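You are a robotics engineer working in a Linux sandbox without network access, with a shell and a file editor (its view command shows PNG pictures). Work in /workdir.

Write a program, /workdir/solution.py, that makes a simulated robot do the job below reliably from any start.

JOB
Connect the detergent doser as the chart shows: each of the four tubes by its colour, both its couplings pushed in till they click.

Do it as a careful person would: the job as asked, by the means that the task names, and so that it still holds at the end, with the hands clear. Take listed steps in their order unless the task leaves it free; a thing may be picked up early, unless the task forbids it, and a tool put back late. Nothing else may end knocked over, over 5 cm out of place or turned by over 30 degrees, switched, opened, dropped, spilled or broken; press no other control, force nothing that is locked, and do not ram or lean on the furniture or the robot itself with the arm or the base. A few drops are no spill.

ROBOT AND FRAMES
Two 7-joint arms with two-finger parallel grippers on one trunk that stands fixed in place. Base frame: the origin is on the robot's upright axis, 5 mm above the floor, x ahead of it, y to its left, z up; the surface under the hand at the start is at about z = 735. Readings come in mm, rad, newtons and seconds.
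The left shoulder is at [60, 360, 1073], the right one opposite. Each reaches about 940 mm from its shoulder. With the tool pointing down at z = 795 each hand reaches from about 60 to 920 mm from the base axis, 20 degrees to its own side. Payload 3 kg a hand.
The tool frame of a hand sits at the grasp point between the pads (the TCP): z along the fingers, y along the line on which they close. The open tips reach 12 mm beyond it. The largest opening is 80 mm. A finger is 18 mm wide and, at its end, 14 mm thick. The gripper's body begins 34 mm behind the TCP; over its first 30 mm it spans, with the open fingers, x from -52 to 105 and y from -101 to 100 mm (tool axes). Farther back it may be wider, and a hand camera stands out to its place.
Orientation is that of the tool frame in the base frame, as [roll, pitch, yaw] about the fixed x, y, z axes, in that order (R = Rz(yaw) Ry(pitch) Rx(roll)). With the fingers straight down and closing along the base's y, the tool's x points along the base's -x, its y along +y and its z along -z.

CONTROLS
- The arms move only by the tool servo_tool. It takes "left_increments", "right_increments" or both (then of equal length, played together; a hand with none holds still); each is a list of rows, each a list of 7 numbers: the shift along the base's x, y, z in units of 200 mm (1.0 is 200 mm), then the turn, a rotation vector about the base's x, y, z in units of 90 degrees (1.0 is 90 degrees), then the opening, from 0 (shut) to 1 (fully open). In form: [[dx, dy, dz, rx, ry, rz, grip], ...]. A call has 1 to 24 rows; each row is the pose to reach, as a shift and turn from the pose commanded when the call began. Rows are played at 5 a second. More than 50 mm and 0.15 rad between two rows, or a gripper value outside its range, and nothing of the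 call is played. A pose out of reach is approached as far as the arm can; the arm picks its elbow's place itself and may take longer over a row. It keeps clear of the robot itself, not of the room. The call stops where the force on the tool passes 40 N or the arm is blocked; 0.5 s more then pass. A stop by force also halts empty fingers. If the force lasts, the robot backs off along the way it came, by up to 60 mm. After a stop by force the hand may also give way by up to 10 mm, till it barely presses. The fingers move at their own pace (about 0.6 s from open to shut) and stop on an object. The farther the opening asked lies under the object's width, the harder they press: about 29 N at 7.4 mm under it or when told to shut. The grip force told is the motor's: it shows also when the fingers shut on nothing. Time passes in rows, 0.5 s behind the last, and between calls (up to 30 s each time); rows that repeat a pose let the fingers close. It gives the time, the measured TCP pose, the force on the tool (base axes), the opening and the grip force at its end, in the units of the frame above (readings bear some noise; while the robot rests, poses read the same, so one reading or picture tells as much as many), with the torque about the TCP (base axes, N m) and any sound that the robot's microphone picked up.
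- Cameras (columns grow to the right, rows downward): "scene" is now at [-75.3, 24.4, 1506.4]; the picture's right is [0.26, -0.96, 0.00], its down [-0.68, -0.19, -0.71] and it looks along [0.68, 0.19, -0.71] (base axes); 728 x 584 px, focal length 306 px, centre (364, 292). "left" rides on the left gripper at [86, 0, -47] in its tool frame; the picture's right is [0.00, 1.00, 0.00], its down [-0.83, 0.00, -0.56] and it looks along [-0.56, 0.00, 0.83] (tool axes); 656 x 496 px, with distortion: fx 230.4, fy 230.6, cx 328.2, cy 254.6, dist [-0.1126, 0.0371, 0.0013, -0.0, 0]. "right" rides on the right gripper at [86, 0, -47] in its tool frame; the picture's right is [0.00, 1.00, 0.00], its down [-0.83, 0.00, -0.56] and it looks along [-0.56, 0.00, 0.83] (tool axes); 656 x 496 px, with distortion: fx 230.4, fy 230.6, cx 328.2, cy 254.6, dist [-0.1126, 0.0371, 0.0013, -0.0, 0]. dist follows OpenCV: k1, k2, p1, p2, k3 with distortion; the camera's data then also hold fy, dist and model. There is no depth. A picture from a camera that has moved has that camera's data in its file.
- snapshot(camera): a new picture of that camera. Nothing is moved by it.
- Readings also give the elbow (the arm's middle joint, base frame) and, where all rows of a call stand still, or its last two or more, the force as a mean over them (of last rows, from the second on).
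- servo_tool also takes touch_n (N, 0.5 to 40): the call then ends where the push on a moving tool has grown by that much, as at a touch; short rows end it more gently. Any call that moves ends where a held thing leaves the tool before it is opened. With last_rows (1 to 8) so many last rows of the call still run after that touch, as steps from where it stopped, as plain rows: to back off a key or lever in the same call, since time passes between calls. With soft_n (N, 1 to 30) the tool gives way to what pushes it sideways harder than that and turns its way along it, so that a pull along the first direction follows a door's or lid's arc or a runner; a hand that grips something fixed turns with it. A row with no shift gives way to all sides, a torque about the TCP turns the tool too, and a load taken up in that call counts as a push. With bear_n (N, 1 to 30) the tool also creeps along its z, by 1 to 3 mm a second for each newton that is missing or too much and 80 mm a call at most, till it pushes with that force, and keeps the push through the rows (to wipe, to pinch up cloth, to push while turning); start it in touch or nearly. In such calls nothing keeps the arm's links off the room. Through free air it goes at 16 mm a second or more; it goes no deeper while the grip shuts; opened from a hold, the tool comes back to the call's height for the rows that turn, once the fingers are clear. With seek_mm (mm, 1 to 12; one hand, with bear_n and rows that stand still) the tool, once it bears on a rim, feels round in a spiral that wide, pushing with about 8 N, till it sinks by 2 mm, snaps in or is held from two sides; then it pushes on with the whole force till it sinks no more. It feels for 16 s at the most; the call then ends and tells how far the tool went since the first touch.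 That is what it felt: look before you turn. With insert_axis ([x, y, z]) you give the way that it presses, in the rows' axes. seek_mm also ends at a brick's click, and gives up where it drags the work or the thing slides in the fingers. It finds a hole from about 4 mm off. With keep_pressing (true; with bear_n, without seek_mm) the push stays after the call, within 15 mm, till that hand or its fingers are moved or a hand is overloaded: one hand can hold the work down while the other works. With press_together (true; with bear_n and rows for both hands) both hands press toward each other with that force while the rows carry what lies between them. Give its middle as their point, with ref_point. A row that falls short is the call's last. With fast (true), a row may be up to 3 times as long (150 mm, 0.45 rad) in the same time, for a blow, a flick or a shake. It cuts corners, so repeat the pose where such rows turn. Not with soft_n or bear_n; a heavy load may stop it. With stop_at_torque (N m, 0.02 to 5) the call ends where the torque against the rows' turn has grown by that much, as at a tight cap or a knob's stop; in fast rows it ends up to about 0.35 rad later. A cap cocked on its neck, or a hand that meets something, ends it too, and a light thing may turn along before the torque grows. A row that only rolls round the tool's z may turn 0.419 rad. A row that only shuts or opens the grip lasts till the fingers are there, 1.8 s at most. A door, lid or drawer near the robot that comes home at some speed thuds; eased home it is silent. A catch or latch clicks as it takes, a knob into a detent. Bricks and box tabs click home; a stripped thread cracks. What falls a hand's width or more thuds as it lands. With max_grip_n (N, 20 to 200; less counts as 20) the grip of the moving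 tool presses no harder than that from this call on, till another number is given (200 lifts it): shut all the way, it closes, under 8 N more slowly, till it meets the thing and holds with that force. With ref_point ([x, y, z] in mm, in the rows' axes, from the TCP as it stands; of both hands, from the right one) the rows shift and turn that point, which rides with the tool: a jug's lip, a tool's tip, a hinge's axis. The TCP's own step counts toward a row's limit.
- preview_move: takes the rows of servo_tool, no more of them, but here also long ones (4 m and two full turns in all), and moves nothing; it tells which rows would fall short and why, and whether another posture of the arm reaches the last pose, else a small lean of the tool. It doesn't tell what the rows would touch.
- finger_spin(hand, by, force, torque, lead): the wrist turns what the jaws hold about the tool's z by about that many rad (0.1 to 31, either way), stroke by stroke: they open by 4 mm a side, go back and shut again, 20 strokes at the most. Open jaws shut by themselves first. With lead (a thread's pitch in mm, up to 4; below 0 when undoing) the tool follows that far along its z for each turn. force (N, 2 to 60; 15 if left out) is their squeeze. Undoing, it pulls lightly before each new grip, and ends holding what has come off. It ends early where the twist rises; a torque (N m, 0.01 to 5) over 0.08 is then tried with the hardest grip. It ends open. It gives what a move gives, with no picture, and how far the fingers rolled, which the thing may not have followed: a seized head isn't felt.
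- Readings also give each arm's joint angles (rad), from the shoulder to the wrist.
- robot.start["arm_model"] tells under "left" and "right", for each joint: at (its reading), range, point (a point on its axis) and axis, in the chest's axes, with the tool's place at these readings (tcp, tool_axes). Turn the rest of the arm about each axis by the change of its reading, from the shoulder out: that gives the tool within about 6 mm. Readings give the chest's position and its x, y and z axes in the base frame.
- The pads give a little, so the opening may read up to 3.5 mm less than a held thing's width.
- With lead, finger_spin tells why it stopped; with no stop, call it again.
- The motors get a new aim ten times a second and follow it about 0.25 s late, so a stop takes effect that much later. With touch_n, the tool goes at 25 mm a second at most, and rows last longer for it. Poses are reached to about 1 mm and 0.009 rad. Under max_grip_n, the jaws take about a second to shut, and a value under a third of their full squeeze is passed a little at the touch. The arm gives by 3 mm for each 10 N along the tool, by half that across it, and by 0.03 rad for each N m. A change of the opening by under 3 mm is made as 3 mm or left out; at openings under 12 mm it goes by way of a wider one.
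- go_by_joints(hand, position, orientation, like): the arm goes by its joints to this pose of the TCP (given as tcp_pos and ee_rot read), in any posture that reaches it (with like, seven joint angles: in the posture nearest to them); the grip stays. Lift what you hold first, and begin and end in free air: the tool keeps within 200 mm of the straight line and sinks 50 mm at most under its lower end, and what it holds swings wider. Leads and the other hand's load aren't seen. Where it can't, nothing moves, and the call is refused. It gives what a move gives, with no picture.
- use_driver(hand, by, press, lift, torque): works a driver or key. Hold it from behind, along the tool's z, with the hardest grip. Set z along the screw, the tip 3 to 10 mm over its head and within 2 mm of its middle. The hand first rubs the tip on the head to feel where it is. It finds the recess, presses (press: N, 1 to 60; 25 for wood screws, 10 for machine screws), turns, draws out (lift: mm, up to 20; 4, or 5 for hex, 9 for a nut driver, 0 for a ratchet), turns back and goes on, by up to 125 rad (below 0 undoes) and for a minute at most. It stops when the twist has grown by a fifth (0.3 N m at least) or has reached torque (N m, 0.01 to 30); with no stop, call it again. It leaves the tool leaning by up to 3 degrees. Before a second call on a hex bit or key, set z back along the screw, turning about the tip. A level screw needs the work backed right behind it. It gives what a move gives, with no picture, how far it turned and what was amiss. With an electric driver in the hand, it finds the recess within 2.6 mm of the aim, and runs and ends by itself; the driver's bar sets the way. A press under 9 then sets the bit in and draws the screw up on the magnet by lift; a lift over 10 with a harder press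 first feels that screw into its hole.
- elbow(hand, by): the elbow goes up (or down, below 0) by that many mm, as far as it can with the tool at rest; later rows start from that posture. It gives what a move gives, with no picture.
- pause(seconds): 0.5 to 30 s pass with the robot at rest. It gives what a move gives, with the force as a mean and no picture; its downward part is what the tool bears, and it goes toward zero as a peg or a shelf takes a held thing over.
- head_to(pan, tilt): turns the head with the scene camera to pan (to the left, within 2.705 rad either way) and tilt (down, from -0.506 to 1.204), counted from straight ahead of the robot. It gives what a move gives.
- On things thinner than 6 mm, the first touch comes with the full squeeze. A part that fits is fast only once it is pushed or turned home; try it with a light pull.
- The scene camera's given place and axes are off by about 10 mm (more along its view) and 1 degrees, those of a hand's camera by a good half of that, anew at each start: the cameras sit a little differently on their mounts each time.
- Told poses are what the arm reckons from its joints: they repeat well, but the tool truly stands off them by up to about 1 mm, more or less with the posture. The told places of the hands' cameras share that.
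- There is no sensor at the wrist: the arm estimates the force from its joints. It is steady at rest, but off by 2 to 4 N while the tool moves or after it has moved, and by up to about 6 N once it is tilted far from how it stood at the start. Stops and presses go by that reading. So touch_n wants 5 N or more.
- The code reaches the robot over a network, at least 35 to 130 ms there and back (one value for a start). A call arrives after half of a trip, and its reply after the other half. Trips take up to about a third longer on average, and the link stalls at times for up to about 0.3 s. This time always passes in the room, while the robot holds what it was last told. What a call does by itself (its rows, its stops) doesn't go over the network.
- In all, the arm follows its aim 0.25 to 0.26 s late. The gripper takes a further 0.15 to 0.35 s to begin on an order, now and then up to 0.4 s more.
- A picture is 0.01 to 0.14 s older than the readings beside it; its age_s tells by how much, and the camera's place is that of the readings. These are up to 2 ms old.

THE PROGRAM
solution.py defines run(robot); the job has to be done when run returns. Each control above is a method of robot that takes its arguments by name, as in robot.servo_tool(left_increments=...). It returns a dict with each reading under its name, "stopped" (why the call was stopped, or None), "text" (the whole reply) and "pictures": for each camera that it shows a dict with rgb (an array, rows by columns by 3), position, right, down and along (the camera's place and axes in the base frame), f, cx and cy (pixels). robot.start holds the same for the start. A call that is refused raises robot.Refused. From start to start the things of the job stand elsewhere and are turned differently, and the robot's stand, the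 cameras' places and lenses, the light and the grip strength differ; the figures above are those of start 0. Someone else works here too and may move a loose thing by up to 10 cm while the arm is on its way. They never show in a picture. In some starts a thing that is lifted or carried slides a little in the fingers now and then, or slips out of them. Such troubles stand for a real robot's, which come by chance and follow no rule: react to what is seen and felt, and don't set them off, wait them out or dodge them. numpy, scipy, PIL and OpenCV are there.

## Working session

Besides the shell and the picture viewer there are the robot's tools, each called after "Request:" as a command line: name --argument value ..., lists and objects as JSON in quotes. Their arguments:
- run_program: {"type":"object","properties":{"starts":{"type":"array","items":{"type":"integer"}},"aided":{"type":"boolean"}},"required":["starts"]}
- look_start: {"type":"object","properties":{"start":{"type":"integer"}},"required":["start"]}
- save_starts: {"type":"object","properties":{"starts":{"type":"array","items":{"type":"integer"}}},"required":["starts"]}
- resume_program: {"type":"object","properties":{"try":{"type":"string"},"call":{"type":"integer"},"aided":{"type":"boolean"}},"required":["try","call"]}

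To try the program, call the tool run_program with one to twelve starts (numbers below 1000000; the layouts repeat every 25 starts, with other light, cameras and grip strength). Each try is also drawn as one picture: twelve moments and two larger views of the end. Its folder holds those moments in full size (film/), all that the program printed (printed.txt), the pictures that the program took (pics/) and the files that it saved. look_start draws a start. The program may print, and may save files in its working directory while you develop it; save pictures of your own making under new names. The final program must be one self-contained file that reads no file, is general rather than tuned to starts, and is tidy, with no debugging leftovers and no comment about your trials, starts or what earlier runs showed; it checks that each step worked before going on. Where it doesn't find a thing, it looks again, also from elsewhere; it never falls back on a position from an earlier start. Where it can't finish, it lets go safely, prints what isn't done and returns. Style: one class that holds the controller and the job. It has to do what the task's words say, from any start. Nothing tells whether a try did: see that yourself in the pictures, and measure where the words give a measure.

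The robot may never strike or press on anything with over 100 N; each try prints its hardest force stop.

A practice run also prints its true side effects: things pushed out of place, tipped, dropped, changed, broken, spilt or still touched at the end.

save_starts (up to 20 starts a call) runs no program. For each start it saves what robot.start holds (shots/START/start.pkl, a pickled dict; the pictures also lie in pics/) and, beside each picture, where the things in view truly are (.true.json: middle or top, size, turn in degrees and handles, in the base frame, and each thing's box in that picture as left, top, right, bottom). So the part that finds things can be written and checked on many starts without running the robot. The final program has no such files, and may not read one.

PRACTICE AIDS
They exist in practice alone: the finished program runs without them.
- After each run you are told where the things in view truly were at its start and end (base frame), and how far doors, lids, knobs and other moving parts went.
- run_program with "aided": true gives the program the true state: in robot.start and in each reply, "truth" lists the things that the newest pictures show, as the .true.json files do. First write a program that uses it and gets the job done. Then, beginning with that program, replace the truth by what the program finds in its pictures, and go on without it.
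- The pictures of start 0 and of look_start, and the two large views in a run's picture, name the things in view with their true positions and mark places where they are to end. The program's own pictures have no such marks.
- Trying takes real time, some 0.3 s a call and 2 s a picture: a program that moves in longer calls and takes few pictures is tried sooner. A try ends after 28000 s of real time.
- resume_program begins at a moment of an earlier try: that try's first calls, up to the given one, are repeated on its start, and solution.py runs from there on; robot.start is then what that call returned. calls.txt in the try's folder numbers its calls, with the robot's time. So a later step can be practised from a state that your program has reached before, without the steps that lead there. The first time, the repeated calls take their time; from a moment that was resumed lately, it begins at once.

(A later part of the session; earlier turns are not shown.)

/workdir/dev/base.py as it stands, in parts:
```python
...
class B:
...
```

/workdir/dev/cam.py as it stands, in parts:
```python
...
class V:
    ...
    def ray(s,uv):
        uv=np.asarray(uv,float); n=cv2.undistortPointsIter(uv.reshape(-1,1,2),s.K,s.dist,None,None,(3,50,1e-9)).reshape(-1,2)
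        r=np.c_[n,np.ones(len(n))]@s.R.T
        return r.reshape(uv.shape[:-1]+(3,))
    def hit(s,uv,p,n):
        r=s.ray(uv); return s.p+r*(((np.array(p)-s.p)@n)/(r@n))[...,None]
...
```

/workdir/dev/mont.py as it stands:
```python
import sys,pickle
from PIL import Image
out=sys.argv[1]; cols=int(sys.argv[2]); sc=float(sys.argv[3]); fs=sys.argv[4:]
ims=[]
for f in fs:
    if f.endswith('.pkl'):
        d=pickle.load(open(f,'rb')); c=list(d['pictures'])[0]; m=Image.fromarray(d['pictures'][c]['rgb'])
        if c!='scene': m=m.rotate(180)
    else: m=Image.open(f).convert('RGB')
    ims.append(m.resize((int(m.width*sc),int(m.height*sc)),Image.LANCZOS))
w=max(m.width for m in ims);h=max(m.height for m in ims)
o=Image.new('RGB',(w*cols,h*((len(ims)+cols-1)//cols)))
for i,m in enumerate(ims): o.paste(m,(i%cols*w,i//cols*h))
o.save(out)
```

```bash
cd /workdir; head -50 runs/003_start0/printed.txt | cut -c1-260 | grep -v -e '^left_' -e '^right_' -e '^chest' | head -42; python3 dev/mont.py pics/a.png 4 .75 runs/003_start0/s0*
```

```text
every row is in reach dict_keys(['stopped', 'text', 'every row is in reach', 'truth', 'pictures'])
left hand would fall short: row 3 (row 3: joint 2, 7 at its end (1 is at the shoulder); short by 589.0 mm and 0.035 rad; no clear posture reaches the last pose from here) dict_keys(['stopped', 'text', 'left hand would fall short', 'truth', 'pictures'])
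move right [539.5  105.74 974.  ] err [0.4  0.26 0.  ] [-0.08  0.04  0.29] F [1.0, 0.5, 0.3] gap 80.2 0.0 stop None t 3.4 q [ 0.45  0.42  0.33  1.82 -0.02  0.8  -0.73]
move left [509.54 437.89 842.  ] err [ 0.56  0.41 -0.1 ] [-0.02 -0.08  0.31] F [0.6, -1.6, -1.4] gap 33.4 0.0 stop None t 7.9 q [-1.83 -0.77  1.95  2.51  0.36  0.49  1.51]
move left [509.54 437.89 760.  ] err [-0.34 -0.39 -0.1 ] [-0.08 -0.08 -0.09] F [-0.7, -0.8, -2.6] gap 33.4 0.0 stop None t 10.8 q [-2.05 -0.89  2.23  2.44  0.47  0.35  1.52]
move left [509.2 437.5 759.9] err [0. 0. 0.] [0. 0. 0.] F [-0.6, -1.1, -2.7] gap 15.6 29.1 stop None t 12.6 q [-2.05 -0.89  2.23  2.44  0.47  0.35  1.52]
move left [509.54 437.89 812.  ] err [-0.24 -0.09  0.8 ] [ 0.2   0.04 -0.03] F [0.2, -1.1, -3.2] gap 15.6 28.9 stop None t 14.1 q [-1.92 -0.8   2.06  2.49  0.38  0.43  1.53]
move left [519.23 425.22 822.  ] err [0.67 0.18 0.9 ] [0.38 0.41 0.04] F [-1.7, -2.3, -1.8] gap 15.6 28.8 stop None t 17.6 q [-2.86 -0.43  2.62  2.72 -0.43 -0.57  0.38]
move left [567.54 445.96 811.06] err [-0.44  0.94 -1.66] [-0.5  -0.32 -0.21] F [-0.8, -1.3, -3.2] gap 15.6 29.0 stop None t 19.2 q [-2.24 -0.81  2.26  2.58  0.05 -0.44  0.23]
move left [613.22 495.34 791.56] err [-0.12 -1.14 -0.56] [ 0.05 -0.13 -0.11] F [-1.9, -1.8, -2.4] gap 15.6 28.6 stop None t 21.2 q [-2.46 -0.89  2.33  2.4  -0.04 -0.42  0.23]
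move left [622.68 496.21 791.56] err [-0.08  0.29  0.94] [ 0.01  0.4  -0.14] F [-1.6, -2.1, -3.9] gap 15.6 28.7 stop None t 23.5 q [-2.48 -0.88  2.33  2.37 -0.06 -0.39  0.23]
    {}
move left [628.66 496.76 791.56] err [-0.16 -0.16  0.14] [ 0.15 -0.15 -0.  ] F [-2.1, -0.8, -3.1] gap 15.6 28.6 stop None t 25.3 q [-2.48 -0.9   2.33  2.35 -0.06 -0.39  0.23]
    {}
move left [631.64 497.03 791.56] err [-1.14 -0.43  0.24] [ 0.13 -0.03 -0.14] F [-7.0, -2.4, -1.9] gap 15.6 29.1 stop None t 26.7 q [-2.49 -0.9   2.34  2.34 -0.06 -0.39  0.23]
    {}
move left [634.63 497.31 791.56] err [-0.03 -0.81  0.54] [ 0.13 -0.03  0.26] F [-8.1, -4.1, 0.3] gap 15.6 28.8 stop None t 28.3 q [-2.49 -0.9   2.34  2.33 -0.06 -0.37  0.24]
    {}
move left [636.62 497.49 791.56] err [-1.62 -0.59  0.44] [-0.37 -0.22  0.13] F [-10.5, -3.9, 0.2] gap 15.6 28.7 stop None t 29.7 q [-2.5  -0.89  2.35  2.32 -0.07 -0.38  0.24]
    {}
move left [638.61 497.67 791.56] err [-1.61 -0.57  0.54] [0.   0.4  0.09] F [-17.2, -6.5, 2.5] gap 15.6 28.9 stop None t 31.1 q [-2.5  -0.89  2.34  2.31 -0.07 -0.36  0.23]
    {}
move left [640.61 497.85 791.56] err [ 0.19 -0.15  0.64] [ 0.08 -0.02 -0.46] F [-16.8, -7.4, 2.4] gap 15.6 29.3 stop None t 32.5 q [-2.51 -0.9   2.35  2.3  -0.07 -0.37  0.23]
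    {'heard': 'snap'}
move left [642.6  498.04 791.56] err [-1.6  -0.34  0.64] [0.15 0.08 0.03] F [-20.4, -6.7, 5.0] gap 15.2 29.2 stop None t 33.7 q [-2.51 -0.9   2.34  2.3  -0.07 -0.36  0.23]
    {}
move left [644.59 498.22 791.56] err [-3.29 -0.22  0.74] [0.08 0.27 0.03] F [-30.7, -9.4, 6.9] gap 15.2 29.2 stop None t 35.1 q [-2.51 -0.9   2.35  2.3  -0.07 -0.35  0.23]
    {}
time_s: 35.1
left joints allow a turn about the tool's z of: [5.061, -2.793]
```

View /workdir/pics/a.png

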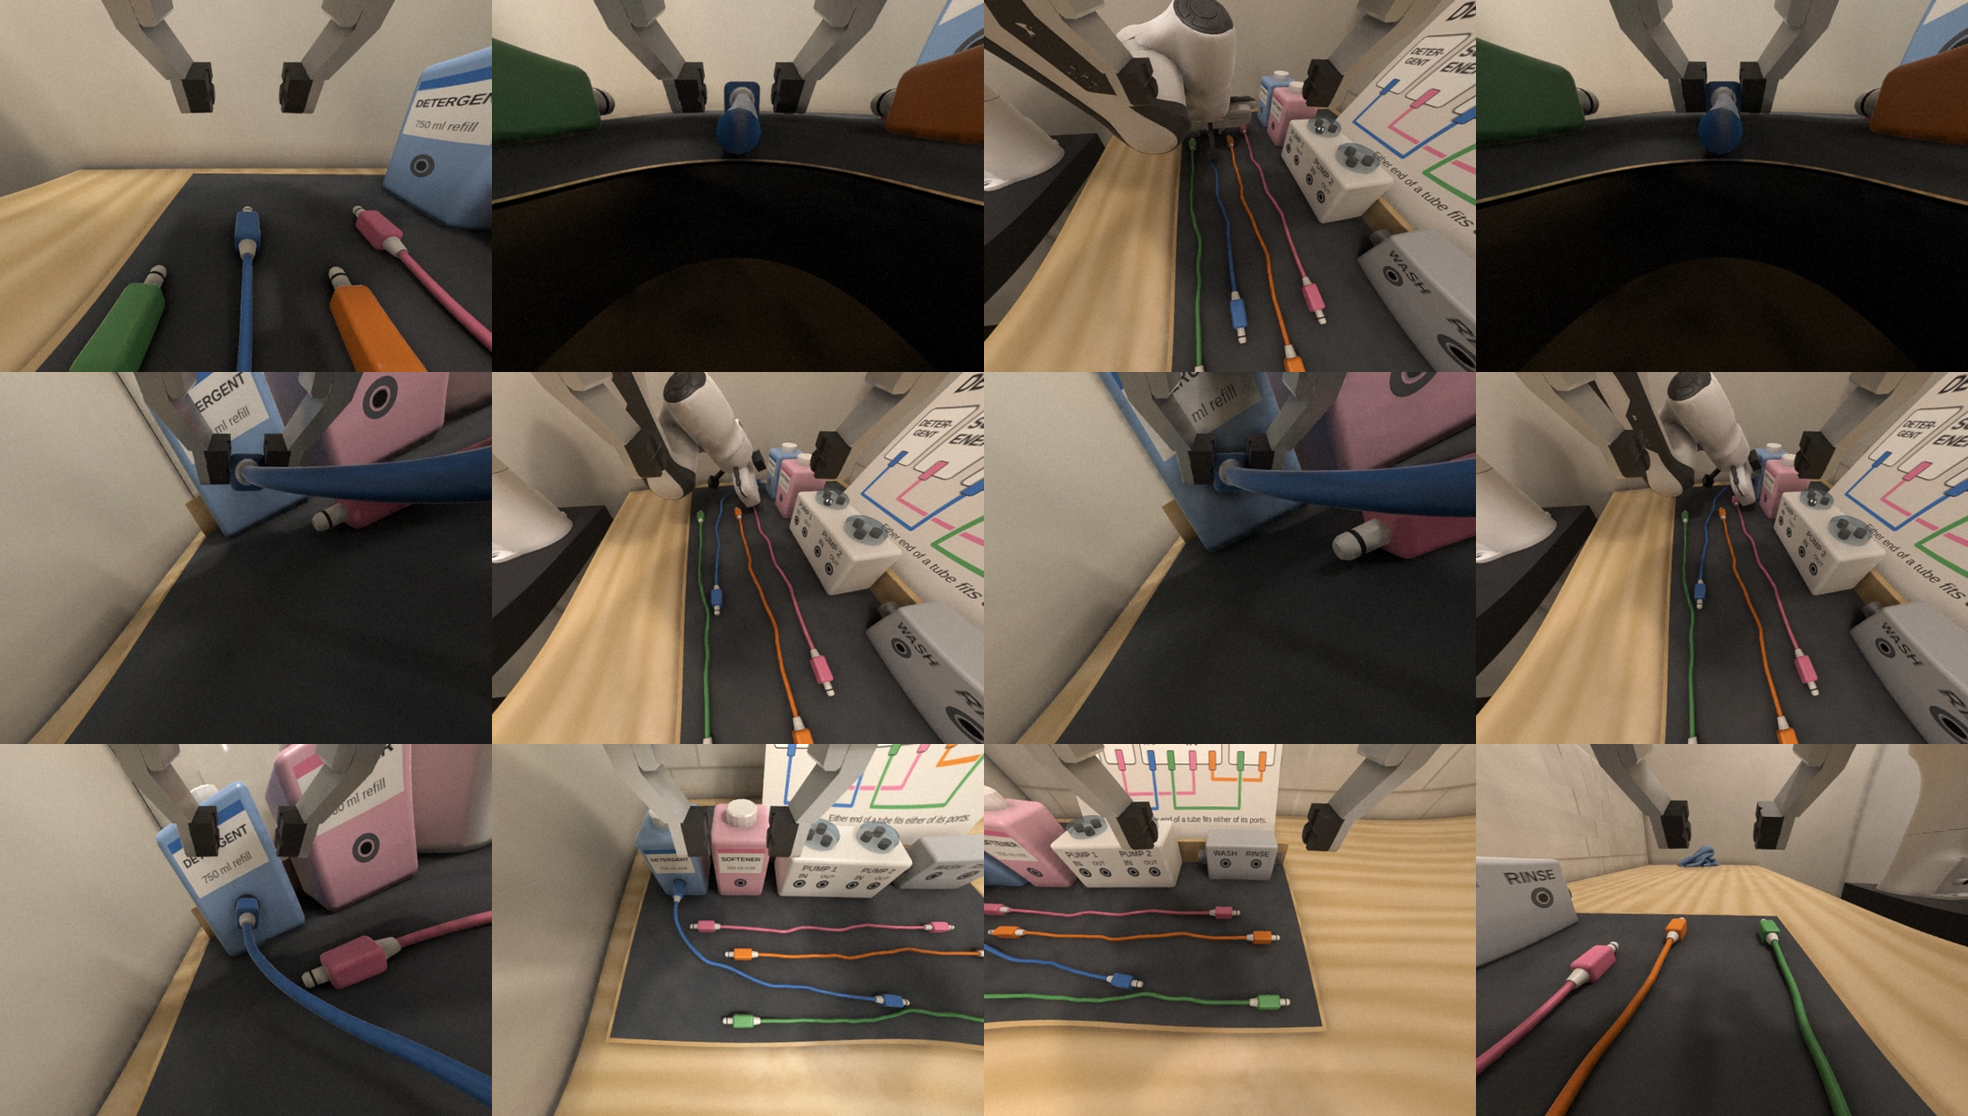

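```bash
cd /workdir; head -c 1500 runs/003_start0/calls.txt; cat > dev/kin.py <<'E'
import pickle, numpy as np, re
from scipy.spatial.transform import Rotation as Ro
np.set_printoptions(suppress=True, precision=2, linewidth=170)
AM=pickle.load(open('/workdir/shots/0/start.pkl','rb'))['arm_model']
def rod(a,t):
    K=np.array([[0,-a[2],a[1]],[a[2],0,-a[0]],[-a[1],a[0],0]]); return np.eye(3)+np.sin(t)*K+(1-np.cos(t))*K@K
def fk(h,q):
    m=AM[h]; R=np.eye(3); t=np.array([0,0,1073.]); P=[];A=[]
    for i in range(7):
        a=np.array(m['axis'][i]); a/=np.linalg.norm(a); p=np.array(m['point'][i])
        P.append(R@p+t); A.append(R@a)
        Ri=rod(a,q[i]-m['at'][i]); t=t+R@(p-Ri@p); R=R@Ri
    return R@m['tcp']+t,R@np.array(m['tool_axes']).T,np.array(P),np.array(A)
def jac(p,P,A): return np.vstack([np.cross(A,p-P).T/1000,A.T])
def log(f):
    out={'left':[np.array(AM['left']['at'])],'right':[np.array(AM['right']['at'])]}
    for l in open(f):
        if l.startswith('move'):
            out[l.split()[1]].append(np.array([float(x) for x in l.split(' q ')[1].strip()[1:-1].split()]))
    return out
def sim(h,q,p1,R1,n=30,w=np.ones(7)):
    q=q.copy(); p0,R0,_,_=fk(h,q); rv=Ro.from_matrix(R1@R0.T).as_rotvec(); lim=np.array(AM[h]['range'])
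    for k in range(1,n+1):
        pt=p0+(p1-p0)*k/n; Rt=Ro.from_rotvec(rv*k/n).as_matrix()@R0
        for it in range(8):
            p,R,P,A=fk(h,q); e=np.r_[(pt-p)/1000,Ro.from_matrix(Rt@R.T).as_rotvec()]; J=jac(p,P,A)
            if np.abs(e).max()<1e-4: break
            q=np.clip(q+w*(J.T@np.linalg.solve((J*w)@J.T+1e-5*np.eye(6),e)),lim[:,0],lim[:,1])
    return q
if __name__=='__main__':
    for f in ['runs/002_start0/printed.txt','runs/003_start0/printed.txt']:
        L=log(f)
        for h in L:
            for a,b in zip(L[h],L[h][1:]):
                if np.abs(a-b).max()<.1: continue
                p,R,P,A=fk(h,b); print(h[0],b,'sim-act',sim(h,a,p,R)-b,'elb',P[3].round(),'wr',P[4].round(),A[5])
E
python3 dev/kin.py
```

```text
1 0.1 s preview_move
2 0.2 s preview_move
3 3.4 s servo_tool
4 7.9 s servo_tool
5 8.0 s snapshot
6 10.8 s servo_tool
7 10.9 s snapshot
8 11.0 s snapshot
9 12.6 s servo_tool
10 12.7 s snapshot
11 14.1 s servo_tool
12 17.6 s servo_tool
13 19.2 s servo_tool
14 21.2 s servo_tool
15 21.3 s snapshot
16 21.4 s snapshot
17 23.5 s servo_tool
18 25.3 s servo_tool
19 26.7 s servo_tool
20 28.3 s servo_tool
21 29.7 s servo_tool
22 31.1 s servo_tool
23 32.5 s servo_tool
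24 33.7 s servo_tool
25 35.1 s servo_tool
26 35.2 s snapshot
27 35.3 s snapshot
28 36.7 s servo_tool
29 39.1 s servo_tool
30 40.1 s servo_tool
31 40.2 s snapshot
32 42.5 s servo_tool
33 42.6 s snapshot
34 44.2 s servo_tool
35 47.2 s servo_tool
36 47.3 s snapshot
37 50.7 s servo_tool
38 50.8 s snapshot
l [-0.1  -0.28  0.24  2.57  0.08  0.85  0.08] sim-act [-0.01 -0.    0.01  0.    0.    0.   -0.  ] elb [  52.  339. 1399.] wr [ 392.  307. 1206.] [0.08 1.   0.01]
l [-0.25 -0.27  0.51  2.53  0.17  0.86  1.71] sim-act [-0.01 -0.    0.01 -0.    0.    0.   -0.  ] elb [  56.  317. 1397.] wr [ 394.  259. 1207.] [0.13 0.99 0.  ]
l [-0.19  0.02  0.42  2.44 -0.12  0.52  0.41] sim-act [-0.03  0.    0.03 -0.   -0.    0.    0.  ] elb [ 147.  342. 1387.] wr [ 444.  271. 1142.] [0.32 0.95 0.07]
l [ 0.12  0.29 -0.03  2.32 -1.48  0.09  1.64] sim-act [-0. -0.  0. -0. -0.  0.  0.] elb [ 228.  342. 1352.] wr [ 493.  320. 1063.] [0.86 0.01 0.51]
l [-0.82  0.4   0.76  2.44 -0.81  0.06  0.22] sim-act [-0.01  0.    0.01 -0.   -0.02  0.    0.02] elb [ 223.  451. 1341.] wr [ 458.  389. 1032.] [0.59 0.8  0.09]
l [ 0.16  0.31  0.18  2.25 -0.95  0.51  1.77] sim-act [-0.02  0.    0.02 -0.   -0.01  0.    0.  ] elb [ 229.  318. 1349.] wr [ 490.  212. 1075.] [0.84 0.35 0.42]
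l [ 0.06  0.48  0.04  2.1  -1.94  0.13  2.08] sim-act [ 0.02  0.   -0.02 -0.   -0.   -0.01 -0.  ] elb [ 278.  344. 1315.] wr [ 551.  312. 1034.] [ 0.75 -0.43  0.5 ]
l [-0.73  0.43  0.47  2.19 -2.36  0.05  2.08] sim-act [-0.  0.  0.  0.  0.  0. -0.] elb [ 233.  465. 1330.] wr [ 511.  495. 1054.] [ 0.75 -0.42  0.5 ]
l [-0.25  0.67  0.8   2.05 -1.69  0.68  1.85] sim-act [ 0.15 -0.07 -0.17 -0.    0.07 -0.1   0.01] elb [ 308.  362. 1285.] wr [ 514.  134. 1040.] [ 0.81 -0.22  0.55]
l [-0.52 -0.26  0.64  2.59 -1.81  0.02  2.06] sim-act [-0.08 -0.01  0.07 -0.01 -0.02 -0.02  0.02] elb [  70.  309. 1395.] wr [ 396.  309. 1177.] [ 0.66 -0.41  0.63]
l [-0.4   0.07  0.38  2.7  -0.07  0.37  1.71] sim-act [-0.02  0.    0.02 -0.   -0.    0.    0.  ] elb [ 163.  370. 1383.] wr [ 381.  366. 1056.] [ 0.04  1.   -0.  ]
l [-0.39  0.24  0.26  2.67 -0.26  0.24  1.77] sim-act [ 0. -0. -0.  0.  0. -0. -0.] elb [ 209.  398. 1361.] wr [ 382.  400. 1008.] [0.12 0.99 0.  ]
l [-0.73  0.29  0.54  2.65 -0.56  0.28  0.42] sim-act [ 0. -0. -0.  0.  0. -0. -0.] elb [ 206.  434. 1356.] wr [ 385.  419. 1006.] [0.33 0.94 0.  ]
l [ 1.18  0.48 -1.03  2.62 -0.23  0.41  2.06] sim-act [-0.02 -0.01  0.01 -0.   -0.03  0.    0.02] elb [ 195.  217. 1334.] wr [ 398.  317. 1012.] [0.39 0.81 0.44]
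r [ 0.54 -0.07  0.1   2.31  1.11  0.69 -1.76] sim-act [ 0.02  0.   -0.02  0.   -0.   -0.    0.  ] elb [ 107. -322. 1394.] wr [ 390. -113. 1220.] [0.18 0.69 0.7 ]
r [ 0.59  0.05  0.16  2.15  1.2   0.65 -1.73] sim-act [ 0.01 -0.   -0.01 -0.    0.    0.   -0.  ] elb [ 133. -295. 1385.] wr [ 395.  -49. 1225.] [0.16 0.63 0.76]
r [ 0.5  -0.12  0.07  2.34  1.2   0.78 -1.85] sim-act [ 0. -0. -0.  0. -0. -0.  0.] elb [  96. -334. 1397.] wr [ 396. -143. 1230.] [0.28 0.61 0.74]
r [-0.12 -0.47  0.36  2.5   0.18  1.1   0.12] sim-act [-0.01 -0.    0.01 -0.    0.01  0.   -0.  ] elb [ -10. -322. 1390.] wr [ 363. -262. 1285.] [-0.12  0.99 -0.  ]
l [-1.83 -0.77  1.95  2.51  0.36  0.49  1.51] sim-act [ 1.86  1.   -2.03 -0.06 -1.28  0.22  0.57] elb [ 196.  146. 1279.] wr [ 433.  316. 1016.] [-0.14  0.84  0.53]
l [-2.05 -0.89  2.23  2.44  0.47  0.35  1.52] sim-act [-0.01  0.01  0.    0.   -0.02 -0.    0.01] elb [ 246.  144. 1233.] wr [433. 316. 934.] [-0.13  0.84  0.53]
l [-1.92 -0.8   2.06  2.49  0.38  0.43  1.53] sim-act [ 0.01 -0.01 -0.   -0.    0.03  0.01 -0.02] elb [ 215.  147. 1265.] wr [434. 317. 987.] [-0.12  0.84  0.53]
l [-2.86 -0.43  2.62  2.72 -0.43 -0.57  0.38] sim-act [ 0.18 -0.07 -0.21 -0.02 -0.17 -0.01  0.2 ] elb [ 260.  345. 1330.] wr [342. 442. 959.] [0.23 0.95 0.21]
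l [-2.24 -0.81  2.26  2.58  0.05 -0.44  0.23] sim-act [-0.02  0.02  0.04 -0.    0.08 -0.   -0.08] elb [ 274.  192. 1253.] wr [389. 388. 933.] [0.12 0.82 0.56]
l [-2.46 -0.89  2.33  2.4  -0.04 -0.42  0.23] sim-act [-0.  0.  0.  0.  0.  0. -0.] elb [ 316.  229. 1228.] wr [433. 434. 913.] [0.12 0.82 0.56]
l [-2.34 -0.78  2.24  2.44 -0.05 -0.33  0.22] sim-act [-0.  0.  0.  0.  0.  0. -0.] elb [ 286.  219. 1262.] wr [440. 412. 955.] [0.11 0.82 0.56]
l [-2.37 -0.15  2.28  2.21  0.13  1.01 -0.08] sim-act [-0.09  0.01  0.09  0.   -0.02 -0.    0.02] elb [ 176.  335. 1377.] wr [ 512.  386. 1182.] [-0.17  0.99  0.02]
l [-2.38  0.43  2.35  2.47 -0.33  1.11  0.29] sim-act [-0.05 -0.02  0.05  0.    0.03 -0.01 -0.02] elb [  43.  457. 1384.] wr [ 408.  408. 1247.] [ 0.2   0.98 -0.02]
r [ 0.45  0.42  0.33  1.82 -0.02  0.8  -0.73] sim-act [ 0.01 -0.   -0.01  0.    0.01 -0.   -0.  ] elb [ 229. -249. 1330.] wr [ 473.   10. 1165.] [-0.69  0.72  0.12]
r [ 0.62  0.36  0.06  1.92 -0.03  0.87  0.6 ] sim-act [ 0.01 -0.   -0.01  0.    0.   -0.   -0.  ] elb [ 210. -246. 1340.] wr [ 477.  -27. 1153.] [-0.64  0.77 -0.  ]
r [ 1.49  1.01 -0.89  1.54  0.3   1.24  2.07] sim-act [-0.05 -0.05  0.07  0.   -0.08 -0.01  0.01] elb [ 148.  -71. 1197.] wr [ 460.  112. 1044.] [-0.55  0.69 -0.47]
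```

```bash
cd /workdir; cat > dev/col.py <<'E'
import sys,json; sys.path.insert(0,'dev')
from cam import *
x=np.load('dev/x0.npy'); a=np.radians(5.24); B=Ro.from_euler('z',a).as_matrix(); O=np.array([727.7,243.5,744.])-42.5*B[:,0]
def tri(obs):
    A=np.zeros((3,3));b=np.zeros(3)
    for i,(px,py) in obs:
        v=V(f'runs/002_start0/s{i:03d}_left.pkl',x); r=v.ray([655-px%656,495-py%496]); r/=np.linalg.norm(r); M=np.eye(3)-np.outer(r,r); A+=M;b+=M@v.p
    return (np.linalg.solve(A,b)-O)@B
print(tri([(4,(283,82)),(5,(934,112)),(8,(923,579)),(11,(951,1226)),(7,(346,588))]))
print(tri([(4,(327,82)),(5,(981,112)),(8,(978,579)),(11,(986,1226)),(6,(1574,90))]))
print(tri([(4,(368,82)),(5,(1024,112)),(8,(1028,579)),(11,(1019,1226)),(10,(238,1105))]))
print(tri([(4,(393,82)),(5,(1051,113)),(8,(1058,580)),(11,(1039,1226)),(10,(264,1105))]))
print(tri([(4,(420,83)),(5,(1080,114)),(11,(1061,1226)),(10,(294,1105))]))
print(tri([(11,(1081,1227)),(10,(321,1105)),(7,(555,587)),(6,(1680,93))]))
print(tri([(11,(1104,1227)),(10,(360,1105)),(7,(637,580)),(6,(1703,95))]))
print(tri([(11,(1124,1227)),(10,(389,1105)),(5,(1169,117)),(6,(1721,96))]))
print('chart corners',tri([(5,(909,40)),(11,(934,1171)),(8,(899,515))]),tri([(11,(1136,1174)),(10,(405,1038))]))
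v=V('runs/002_start0/s003_scene.pkl'); print('cloth',(v.hit([710,305],[0,0,735],np.array([0,0,1.]))-O)@B, 'stand',v.hit([[115,570],[200,440]],[0,0,740],np.array([0,0,1.])))
for i in range(12):
    d=pickle.load(open(f'shots/{i}/start.pkl','rb'))
    for c in ('left','right'):
        im=cv2.GaussianBlur(d['pictures'][c]['rgb'].astype(np.float32),(0,0),1); th=json.load(open(f'shots/{i}/pics/000_{c}.true.json'))['things']
        tb=[t['box'] for t in th if 'tube' in t['name']]
        if not tb: continue
        mat=np.median(np.vstack([im[max(0,b[1]):b[3],max(0,b[0]):b[2]].reshape(-1,3) for b in tb]),0)
        hsv=cv2.cvtColor((im*mat.mean()/mat/255).astype(np.float32),cv2.COLOR_RGB2HSV); o={}
        for t in th:
            if 'coupl' in t['name']:
                b=t['box']; p=hsv[max(0,b[1]):b[3],max(0,b[0]):b[2]].reshape(-1,3); ch=p[:,1]*p[:,2]; o[t['name'][0]]=np.median(p[ch>.7*ch.max()],0)
        print(i,c[0],mat.round(),*[f'{k}:{v[0]:.0f},{v[1]:.2f},{v[2]:.2f}' for k,v in sorted(o.items())],'wood',np.median(hsv[70:110,60:200].reshape(-1,3),0))
E
python3 dev/col.py
```

```text
[179.1   78.86 158.52]
[176.11  15.29 158.03]
[183.32 -46.23 158.98]
[184.26 -83.71 158.89]
[ 190.84 -127.5   157.21]
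[ 189.42 -166.35  156.49]
[ 194.22 -219.88  156.13]
[ 190.04 -261.14  156.81]
chart corners [254.08 125.4  263.57] [ 225.39 -292.03  259.2 ]
cloth [  129.03 -1184.9     -9.  ] stand [[-161.6   479.79  740.  ]
 [  78.87  472.68  740.  ]]
0 l [52. 51. 48.] b:217,0.59,0.53 g:118,0.38,0.49 o:26,0.76,0.68 p:344,0.44,0.57 wood [34.82  0.35  0.67]
0 r [57. 54. 50.] b:217,0.56,0.59 g:115,0.29,0.59 o:26,0.72,0.73 p:344,0.44,0.62 wood [34.83  0.33  0.7 ]
1 l [63. 62. 53.] b:218,0.59,0.50 g:119,0.37,0.46 o:25,0.75,0.68 p:343,0.44,0.68 wood [31.98  0.32  0.74]
1 r [76. 72. 62.] b:219,0.58,0.59 g:119,0.36,0.55 o:25,0.76,0.81 p:343,0.45,0.80 wood [31.45  0.32  0.9 ]
2 l [128. 123. 113.] b:216,0.63,0.73 g:132,0.40,0.61 o:29,0.70,0.81 p:334,0.37,0.66 wood [40.48  0.22  0.85]Traceback (most recent call last):
  File "/workdir/dev/col.py", line 29, in <module>
    b=t['box']; p=hsv[max(0,b[1]):b[3],max(0,b[0]):b[2]].reshape(-1,3); ch=p[:,1]*p[:,2]; o[t['name'][0]]=np.median(p[ch>.7*ch.max()],0)
      ~^^^^^^^
KeyError: 'box'
```

```bash
cd /workdir; mkdir -p src; cat > src/a_head.py <<'E'
"""Connects the four tubes of the detergent doser as its chart shows.

Lengths are in mm and poses are 4x4 matrices. Most of them are in the board frame: its origin is
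on the mat under the middle of the pump's front face, x points into the ports, y left and z up.
A coupling's frame sits in the middle of its coloured body, with x along its nose.
"""
import itertools

import cv2
import numpy as np
from scipy.optimize import least_squares
from scipy.spatial.transform import Rotation

HANDS = ("left", "right")
HUES = {"orange": 26, "green": 120, "blue": 217, "pink": 341}

# The doser.
PORT_NAMES = ("DETERGENT", "SOFTENER", "PUMP 1 IN", "PUMP 1 OUT", "PUMP 2 IN", "PUMP 2 OUT", "WASH", "RINSE")
DETERGENT, SOFTENER, IN_1, OUT_1, IN_2, OUT_2, WASH, RINSE = range(8)
PORTS = np.array([[0, 265, 40], [0, 165, 40], [0, 67, 40], [0, 27, 40],
                  [0, -27, 40], [0, -67, 40], [25, -192, 40], [25, -248, 40]], float)
# Low and high corners of the canisters and their caps, pump, pump heads, inlet block, pipe and chart.
FIXTURES = np.array([[[0, 225, 0], [85, 305, 122]], [[20, 243, 0], [65, 287, 142]],
                     [[0, 125, 0], [85, 205, 122]], [[20, 143, 0], [65, 187, 142]],
                     [[0, -95, 0], [85, 95, 93]], [[16, -78, 0], [75, 78, 109]],
                     [[25, -282, 0], [85, -158, 78]], [[42, -301, 0], [68, -139, 55]],
                     [[85, -325, 0], [260, 355, 55]], [[125, -325, 0], [260, 135, 130]],
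                     [[165, -325, 0], [260, 135, 270]]], float)
BOARD_FRONT, BOARD_RIGHT, BOARD_LEFT, BOARD_THICKNESS = -239, -325, 355, 9
CHART_ROW, CHART_SLOPE = (185, 158), 30
NOMINAL_MAT_HEIGHT = 748

# A coupling.
BODY_HALF_LENGTH, BODY_HALF_WIDTH, NOSE_LENGTH, TAIL_LENGTH = 14, 8, 13, 10
TUBE_RADIUS, TUBE_SPAN = 3, 415

# The hand.
FULL_OPENING, TIP_REACH, FINGER_HALF_WIDTH, FINGER_THICKNESS = 80, 12.2, 9, 14
CARRY_HEIGHT, HOVER_HEIGHT = 58, 85


def pose(position=(0, 0, 0), yaw=0.0, pitch=0.0, roll=0.0):
    """A pose from a position and angles in degrees."""
    result = np.eye(4)
    result[:3, :3] = Rotation.from_euler("xyz", [roll, pitch, yaw], degrees=True).as_matrix()
    result[:3, 3] = position
    return result


def tool_pose(position, yaw=0.0, tilt=0.0, roll=0.0):
    """A TCP pose with the fingers down, tipped by tilt toward the heading yaw."""
    return pose(position, yaw, roll=roll) @ pose(pitch=180 - tilt)


def transform(frame, points):
    return np.asarray(points, float) @ frame[:3, :3].T + frame[:3, 3]


def heading(frame):
    return float(np.degrees(np.arctan2(frame[1, 0], frame[0, 0])))


def wrap(degrees):
    return (degrees + 180) % 360 - 180


def ramp(value, low, high):
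    return np.clip((value - low) / (high - low), 0, 1)


def offset(start, goal):
    """The shift and the rotation vector that lead from one pose to another."""
    return goal[:3, 3] - start[:3, 3], Rotation.from_matrix(goal[:3, :3] @ start[:3, :3].T).as_rotvec()


def subdivide(poses, step, turn):
    """The poses after the first, filled in so that none is over step mm or turn rad from the last."""
    result = []
    for start, goal in zip(poses, poses[1:]):
        shift, spin = offset(start, goal)
        count = int(np.ceil(max(np.linalg.norm(shift) / step, np.linalg.norm(spin) / turn, 1)))
        for share in np.arange(1, count + 1) / count:
            between = pose(start[:3, 3] + share * shift)
            between[:3, :3] = Rotation.from_rotvec(share * spin).as_matrix() @ start[:3, :3]
            result.append(between)
    return result


def lattice(*axes):
    return np.stack(np.meshgrid(*axes, indexing="ij"), -1).astype(float)


class DoserJob:
    """Holds the arms' controller, the vision and the steps of the job.

    A step that did not work raises RuntimeError; its caller frees the hands and tries again.
    """

    def __init__(self, robot):
        self.robot = robot
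        self.state = robot.start
        self.chest = pose(robot.start["chest position"])
        self.opening = {hand: FULL_OPENING for hand in HANDS}
        self.aim = {hand: self.measured(hand) for hand in HANDS}
        self.board = {hand: np.eye(4) for hand in HANDS}
        self.mount = {hand: np.eye(4) for hand in HANDS}
        self.balance = {hand: np.ones(3) for hand in HANDS}
        self.parked = {hand: False for hand in HANDS}
        self.held = {hand: None for hand in HANDS}
        self.random = np.random.default_rng(0)
        self.chart = None
        self.plugged = set()
        self.sounds = ""

E
cat > src/b_kin.py <<'E'
    # ------------------------------------------------------------------ arm model

    def joints(self, hand):
        return np.array(self.state[f"{hand}_joint angles"], float)

    def measured(self, hand):
        roll, pitch, yaw = np.degrees(self.state[f"{hand}_ee_rot"])
        return pose(self.state[f"{hand}_tcp_pos"], yaw, pitch, roll)

    def tcp(self, hand):
        return np.linalg.inv(self.board[hand]) @ self.measured(hand)

    def forward(self, hand, postures):
        """TCP poses, joint points and joint axes of a batch of postures."""
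        model = self.robot.start["arm_model"][hand]
        frame = np.tile(np.linalg.inv(self.board[hand]) @ self.chest, (len(postures), 1, 1))
        link = np.tile(np.eye(4), (len(postures), 1, 1))
        points, axes = [], []
        for point, axis, angle in zip(model["point"], model["axis"], (postures - model["at"]).T):
            axis = np.array(axis) / np.linalg.norm(axis)
            points.append(frame[:, :3, :3] @ point + frame[:, :3, 3])
            axes.append(frame[:, :3, :3] @ axis)
            cross, angle = np.cross(np.eye(3), axis), angle[:, None, None]
            link[:, :3, :3] = np.eye(3) + np.sin(angle) * cross + (1 - np.cos(angle)) * (cross @ cross)
            link[:, :3, 3] = point - link[:, :3, :3] @ point
            frame = frame @ link
        tool = np.eye(4)
        tool[:3, :3], tool[:3, 3] = np.transpose(model["tool_axes"]), model["tcp"]
        return frame @ tool, np.stack(points, 1), np.stack(axes, 1)

    def joint_step(self, hand, postures, goal):
        """The least joint motion toward a pose, which is how the arm follows rows, and the miss."""
        tools, points, axes = self.forward(hand, postures)
        spin = Rotation.from_matrix(goal[:3, :3] @ tools[:, :3, :3].transpose(0, 2, 1)).as_rotvec()
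        error = np.hstack([(goal[:3, 3] - tools[:, :3, 3]) / 1000, spin])
        columns = np.concatenate([np.cross(axes, tools[:, None, :3, 3] - points) / 1000, axes], 2)
        square = columns.transpose(0, 2, 1) @ columns + 2e-5 * np.eye(6)
        return (columns @ np.linalg.solve(square, error[..., None]))[..., 0], np.abs(error).max(1)

    @staticmethod
    def hand_spheres(opening):
        """The gripper with its fingers, front block and camera as rows of x, y, z, radius."""
        edges = [side * (opening / 2 + out) for side in (-1, 1) for out in (0, FINGER_THICKNESS)]
        parts = [lattice([-FINGER_HALF_WIDTH, FINGER_HALF_WIDTH], edges, [TIP_REACH, -15], [0]),
                 lattice([-11, 11], np.linspace(-90, 90, 9), [-45, -68, -90], [11]),
                 lattice([-52, -29], [-18, 0, 18], [-48, -66, -84], [0]),
                 lattice([88], [-8, 8], [-69], [17]),
                 lattice([0], [0], [-140, -190, -240], [52])]
        return np.vstack([part.reshape(-1, 4) for part in parts])

    def arm_spheres(self, hand, postures):
        """Centres and radii of spheres round the links from the elbow to the wrist."""
        _, points, axes = self.forward(hand, postures)
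        upper, elbow, wrist = points[:, 2], points[:, 3], points[:, 4]
        mirror = -1 if hand == "left" else 1
        along, bulge = mirror * axes[:, 4], mirror * axes[:, 5]
        centres = [upper, elbow + 55 * axes[:, 3], elbow - 55 * axes[:, 3], wrist - 270 * along,
                   wrist - 180 * along + 30 * bulge, wrist - 90 * along + 70 * bulge, wrist + 80 * bulge, wrist]
        return np.stack(centres, 1), np.array([60, 62, 62, 62, 60, 45, 52, 60])

    def whole_arm_spheres(self, hand, postures):
        centres, radii = self.arm_spheres(hand, postures)
        tools = self.forward(hand, postures)[0]
        lumps = np.array([[0, -60, -50], [0, 60, -50], [60, 0, -60], [0, 0, -40], [0, 0, -140], [0, 0, -235]])
        lumps = lumps @ tools[:, :3, :3].transpose(0, 2, 1) + tools[:, None, :3, 3]
        return np.concatenate([centres, lumps], 1), np.r_[radii, [58] * 6]

    def room_clearance(self, hand, centres, radii):
        """How far spheres stay from the doser and from wherever a wall may stand on the left."""
        beyond = np.maximum(FIXTURES[:, 0] - centres[..., None, :], centres[..., None, :] - FIXTURES[:, 1])
        fixtures = (np.linalg.norm(np.maximum(beyond, 0), axis=-1) + np.minimum(beyond.max(-1), 0)).min(-1)
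        shoulder = self.robot.start["arm_model"]["left"]["point"][0]
        free = transform(np.linalg.inv(self.board[hand]) @ self.chest, np.add(shoulder, [0, 140, 0]))
        corner = BOARD_FRONT if free[1] < BOARD_LEFT else 300
        wall = np.interp(centres[..., 0], [free[0], corner], [free[1], BOARD_LEFT]) - centres[..., 1]
        return (np.minimum(fixtures, wall) - radii).min(-1)

    def hand_clearance(self, hand, poses, opening):
        spheres = self.hand_spheres(opening)
        centres = np.array([transform(tool, spheres[:, :3]) for tool in poses])
        return self.room_clearance(hand, centres, spheres[:, 3]).min()

    def arm_clearance(self, hand, postures):
        """How far each posture stays from the room, the bench and the other arm."""
        centres, radii = self.arm_spheres(hand, postures)
        room = np.minimum(self.room_clearance(hand, centres, radii), (centres[..., 2] - radii).min(1) - 20)
        other = self.other(hand)
        centres, radii = self.whole_arm_spheres(hand, postures)
        theirs, their_radii = self.whole_arm_spheres(other, self.joints(other)[None])
        apart = np.linalg.norm(centres[:, :, None] - theirs[0], axis=-1) - radii[:, None] - their_radii
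        return np.minimum(room, apart.min((1, 2)) - 15)

    @staticmethod
    def other(hand):
        return HANDS[1 - HANDS.index(hand)]

    # ------------------------------------------------------------------ planning

    def ease(self, hand, postures, path):
        """For each posture at the head of a path, how easily the arm follows it; under 0 it cannot."""
        low, high = np.transpose(self.robot.start["arm_model"][hand]["range"])
        slack = np.full((4, len(postures)), 1.0)
        for goal in [path[0]] + subdivide(path, 25, 0.1):
            before = postures
            for _ in range(3):
                step, miss = self.joint_step(hand, postures, goal)
                postures = postures + np.clip(step, -0.5, 0.5)
            slack = np.minimum(slack, [(np.minimum(postures - low, high - postures).min(1) - 0.02) / 0.3,
                                       (self.arm_clearance(hand, postures) - 5) / 50,
                                       (0.45 - np.abs(postures - before).max(1)) / 0.3,
                                       np.where(miss < 0.003, (postures[:, 3] - 0.65) / 0.4, -1)])
        worst = slack.min(0)
        return np.where(worst > 0, (worst + slack.mean(0)) / 2, worst)

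    def swing_is_free(self, hand, start, goal):
        """Whether the arm can go straight by its joints, above the tubes and clear of the room."""
        postures = np.linspace(start, goal, 16)
        spheres = self.hand_spheres(self.opening[hand])
        centres = np.array([transform(tool, spheres[:, :3]) for tool in self.forward(hand, postures)[0]])
        gaps = [(self.arm_clearance(hand, postures), 10),
                (self.room_clearance(hand, centres, spheres[:, 3]), 25),
                ((centres[..., 2] - spheres[:, 3]).min(1), 70)]
        return all(gap.min() >= min(wanted, gap[0] - 2, gap[-1] - 2) for gap, wanted in gaps)

    def plan(self, hand, path):
        """The ease of the best posture for a path and the postures that lead to it, or (0, None)."""
        model = self.robot.start["arm_model"][hand]
        low, high = np.transpose(model["range"])
        now = self.joints(hand)
        raised = np.array([0.4, -0.2, 0.0, 2.3, 0.0, 1.0, 0.0])
        swivel, wrist = self.random.uniform(-1, 1, (2, 90, 1))
        postures = np.vstack([now, raised + [0, 0.7, 0, 0, 0, -0.4, 0] + swivel * [1.6, 0, -1.5, 0, 0, 0, 0]
                              + wrist * [0, 0, 0, 0, 2.0, 0, -2.0]])
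        for _ in range(50):
            step, miss = self.joint_step(hand, postures, path[0])
            step /= np.maximum(1, np.abs(step).max(1, keepdims=True) / 0.3)
            postures = np.clip(postures + step, low + 0.03, high - 0.03)
        postures = postures[miss < 1e-3]
        if not len(postures):
            return 0, None
        ease = self.ease(hand, postures, path)
        effort = 0.03 * np.abs(postures - now).max(1) + 0.04 * np.abs(postures[:, [2, 4]]).sum(1)
        for index in np.argsort(effort - ease):
            if ease[index] <= 0:
                continue
            goal = postures[index]
            for share in (0, 0.3, 0.6, 1):
                way = [(1 - share) * (now + goal) / 2 + share * raised, goal] if share else [goal]
                if all(self.swing_is_free(hand, a, b) for a, b in zip([now] + way, way)):
                    return ease[index], way
        return 0, None

    # ------------------------------------------------------------------ motion

    def note(self, hand, reply, aim=None):
        """Takes in a reply; without an aim, or after a stop, the hand is aimed where it stands."""
        self.state = reply
        self.sounds += f" {reply.get('heard', '')}"
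        self.aim[hand] = self.measured(hand) if aim is None or reply["stopped"] else aim
        self.parked[hand] = False

    def move(self, hand, poses, opening=None, step=25, turn=0.1, rest=0, **options):
        """Leads the TCP through poses in straight lines. Returns why it stopped early, or None."""
        if opening is not None:
            self.opening[hand] = opening
        goals = subdivide([self.aim[hand]] + [self.board[hand] @ goal for goal in poses], step, turn)
        goals += [goals[-1] if goals else self.aim[hand]] * rest
        for first in range(0, len(goals), 24):
            batch = goals[first:first + 24]
            rows = [np.r_[shift / 200, spin / (np.pi / 2), self.opening[hand] / FULL_OPENING].tolist()
                    for shift, spin in (offset(self.aim[hand], goal) for goal in batch)]
            self.note(hand, self.robot.servo_tool(**{f"{hand}_increments": rows}, **options), batch[-1])
            if self.state["stopped"]:
                return self.state["stopped"]
        return None

    def must_move(self, hand, poses, **options):
        stopped = self.move(hand, poses, **options)
        if stopped:
            raise RuntimeError(stopped)

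    def set_fingers(self, hand, opening):
        self.move(hand, [], opening=opening, rest=3)
        return self.state[f"{hand}_finger_gap"]

    def swing(self, hand, way):
        """Goes through postures by the joints, in hops short enough to keep to the checked way."""
        for start, goal in zip([self.joints(hand)] + way, way):
            hops = int(np.ceil(np.abs(goal - start).max() / 1.2))
            for posture in np.linspace(start, goal, hops + 1)[1:]:
                aim = self.board[hand] @ self.forward(hand, posture[None])[0][0]
                angles = Rotation.from_matrix(aim[:3, :3]).as_euler("xyz")
                self.note(hand, self.robot.go_by_joints(hand=hand, position=aim[:3, 3].tolist(),
                                                        orientation=angles.tolist(), like=posture.tolist()), aim)
                if self.state["stopped"]:
                    raise RuntimeError(self.state["stopped"])

    def travel(self, hand, path):
        """Brings an empty hand to the head of a path, in a posture that suits the rest of it."""
        way = self.plan(hand, path)[1]
        if way is not None:
            self.swing(hand, way)
        return way is not None

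    def park(self, hand):
        """Draws a hand back in front of its shoulder, out of the other arm's way."""
        if not self.parked[hand]:
            place = (400, 340, 1200) if hand == "left" else (380, -480, 1120)
            self.parked[hand] = self.travel(hand, [np.linalg.inv(self.board[hand]) @ tool_pose(place)])

    def take_turn(self, hand):
        self.park(self.other(hand))

E
cat > src/c_vis.py <<'E'
    # ------------------------------------------------------------------ cameras

    @staticmethod
    def as_view(name, picture):
        told = pose(picture["position"])
        axes = np.transpose([picture["right"], picture["down"], picture["along"]])
        told[:3, :3] = Rotation.from_matrix(axes).as_matrix()
        return {"name": name, "rgb": np.asarray(picture["rgb"], np.float32), "told": told,
                "focal": np.array([picture["f"], picture.get("fy", picture["f"])]),
                "centre": np.array([picture["cx"], picture["cy"]]), "dist": picture.get("dist", np.zeros(5))}

    def look(self, name):
        return self.as_view(name, self.robot.snapshot(camera=name)["pictures"][name])

    def camera(self, view):
        return np.linalg.inv(self.board[view["name"]]) @ view["told"] @ self.mount[view["name"]]

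    def project(self, view, points, camera=None):
        local = transform(np.linalg.inv(self.camera(view) if camera is None else camera), points)
        depth = np.maximum(local[..., 2], 1)
        x, y = np.clip(local[..., 0] / depth, -4, 4), np.clip(local[..., 1] / depth, -4, 4)
        k1, k2, p1, p2, k3 = view["dist"]
        r2 = x * x + y * y
        gain = 1 + r2 * (k1 + r2 * (k2 + r2 * k3))
        bent = np.stack([x * gain + 2 * p1 * x * y + p2 * (r2 + 2 * x * x),
                         y * gain + p1 * (r2 + 2 * y * y) + 2 * p2 * x * y], -1)
        return bent * view["focal"] + view["centre"]

    def sample(self, view, image, grid, camera=None):
        """What an image shows at a two-dimensional grid of points; 0 outside the picture."""
        pixels = self.project(view, np.squeeze(grid), camera).astype(np.float32)
        return cv2.remap(np.asarray(image, np.float32), pixels[..., 0], pixels[..., 1], cv2.INTER_LINEAR)

    def mat_colour(self, view):
        grid = lattice(np.arange(BOARD_FRONT + 15, -10, 5), np.arange(BOARD_RIGHT + 15, BOARD_LEFT - 15, 5), [0])
        seen = self.sample(view, cv2.blur(view["rgb"], (5, 5)), grid).reshape(-1, 3)
        seen = seen[seen.min(1) > 0]
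        return np.median(seen, 0) if len(seen) > 50 else np.full(3, 50.0)

    def masks(self, view):
        """For each tube colour and for white, how much each pixel looks like it, from 0 to 1."""
        if "masks" not in view:
            image = cv2.GaussianBlur(view["rgb"], (0, 0), 0.7) * self.balance[view["name"]]
            hue, saturation, value = cv2.split(cv2.cvtColor(image.astype(np.float32), cv2.COLOR_RGB2HSV))
            mat = self.mat_colour(view).mean()
            view["masks"] = {"white": ramp(saturation, 0.28, 0.16) * ramp(value, 1.3 * mat, 2.1 * mat)}
            for colour, middle in HUES.items():
                spread, least = {"orange": (18, 0.55), "pink": (26, 0.28), "blue": (30, 0.36)}.get(colour, (50, 0.22))
                view["masks"][colour] = (ramp(np.abs(wrap(hue - middle)), spread, 0.6 * spread)
                                         * ramp(saturation, least - 0.07, least + 0.07)
                                         * ramp(saturation * value, 7, 15))
        return view["masks"]

    # ------------------------------------------------------------------ the board, its ports and its chart

    def find_mat(self, views):
        """The board's rough pose in the base frame, from the dark mat on the light bench, or None."""
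        cell, best = 5, (0.45, None)
        darkness = []
        for view in views:
            grey = cv2.medianBlur(view["rgb"].mean(2).astype(np.uint8), 5)
            darkness.append(np.where(grey < 0.58 * np.median(grey), 1.0, -1.0))
        xs, ys = np.arange(BOARD_FRONT - 30, -10, cell), np.arange(BOARD_RIGHT - 30, BOARD_LEFT + 30, cell)
        inside = np.outer(xs > BOARD_FRONT + 5, (ys > BOARD_RIGHT + 5) & (ys < BOARD_LEFT - 5))
        template = np.where(inside, 0.5 / inside.sum(), -0.5 / (~inside).sum()).astype(np.float32)
        grid = lattice(np.arange(200, 1100, cell), np.arange(-800, 900, cell), [0])
        for yaw in range(-30, 31):
            turned = pose((0, 0, NOMINAL_MAT_HEIGHT), yaw)
            votes = [self.sample(view, dark, transform(turned, grid), view["told"])
                     for view, dark in zip(views, darkness)]
            top = np.sum(votes, 0) / np.maximum(np.abs(votes).sum(0), 1)
            _, score, _, (column, row) = cv2.minMaxLoc(cv2.matchTemplate(top, template, cv2.TM_CCORR))
            if score > best[0]:
                best = score, turned @ pose(grid[row, column, 0] - [xs[0], ys[0], 0])
        return best[1]

    def locate_board(self):
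        board = self.find_mat([self.as_view(*item) for item in self.robot.start["pictures"].items()])
        for pan in (0.2, -0.3, 0.7):
            if board is None:
                self.state = self.robot.head_to(pan=pan, tilt=0.8)
                board = self.find_mat([self.look("scene")])
        if board is None:
            raise RuntimeError("the doser's board is not in sight")
        self.board = {hand: board for hand in HANDS}

    def ring_match(self, view, x, ys, zs):
        """How much an upright plane looks like a port's ring at evenly spaced ys and zs."""
        cell = ys[1] - ys[0]
        rim = np.arange(1, round(13 / cell) + 1) * cell
        padded = [np.r_[axis[0] - rim[::-1], axis, axis[-1] + rim] for axis in (ys, zs, [0])]
        image = self.sample(view, view["rgb"].max(2), lattice([x], padded[0], padded[1]))
        radius = np.hypot(*np.meshgrid(padded[2], padded[2]))
        ring = np.interp(radius, [4, 5, 5.9, 6.9, 9.7, 11.1], [0.1, 0.6, 0.6, 0.25, 0.25, 1])
        return cv2.matchTemplate(image, ring.astype(np.float32), cv2.TM_CCOEFF_NORMED)

    def search_ports(self, view):
        """Where the row of ports fits one picture best, near where it is believed to be."""
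        ys, zs = np.arange(-400.0, 400), np.arange(-60.0, 140)
        match = cv2.GaussianBlur(np.maximum(self.ring_match(view, 0, ys, zs), 0) ** 2, (0, 0), 1.5)
        eye = self.camera(view)[:3, 3]
        shifts = lattice(np.arange(-42, 43, 3), np.arange(-42, 43, 2), np.arange(-26, 27, 2)).reshape(-1, 1, 3)
        best = (-1, None)
        for yaw in np.arange(-4, 4.1, 1):
            ports = transform(pose(yaw=yaw), PORTS) + shifts
            hits = eye + (ports - eye) * (eye[0] / (eye[0] - ports[..., :1]))
            rows = np.clip(np.rint(hits[..., 1] - ys[0]), 0, len(ys) - 1).astype(int)
            columns = np.clip(np.rint(hits[..., 2] - zs[0]), 0, len(zs) - 1).astype(int)
            scores = match[rows, columns].sum(1)
            if scores.max() > best[0]:
                best = scores.max(), ports[scores.argmax()]
        return best[1]

    def find_ring(self, view, near):
        """The pixel at the middle of the port's ring that shows close to a point, or None."""
        pixel = self.project(view, near)
        if np.any(pixel < 25) or np.any(pixel > np.array(view["rgb"].shape[1::-1]) - 25):
            return None
        span = np.arange(-5, 5.1, 0.2)
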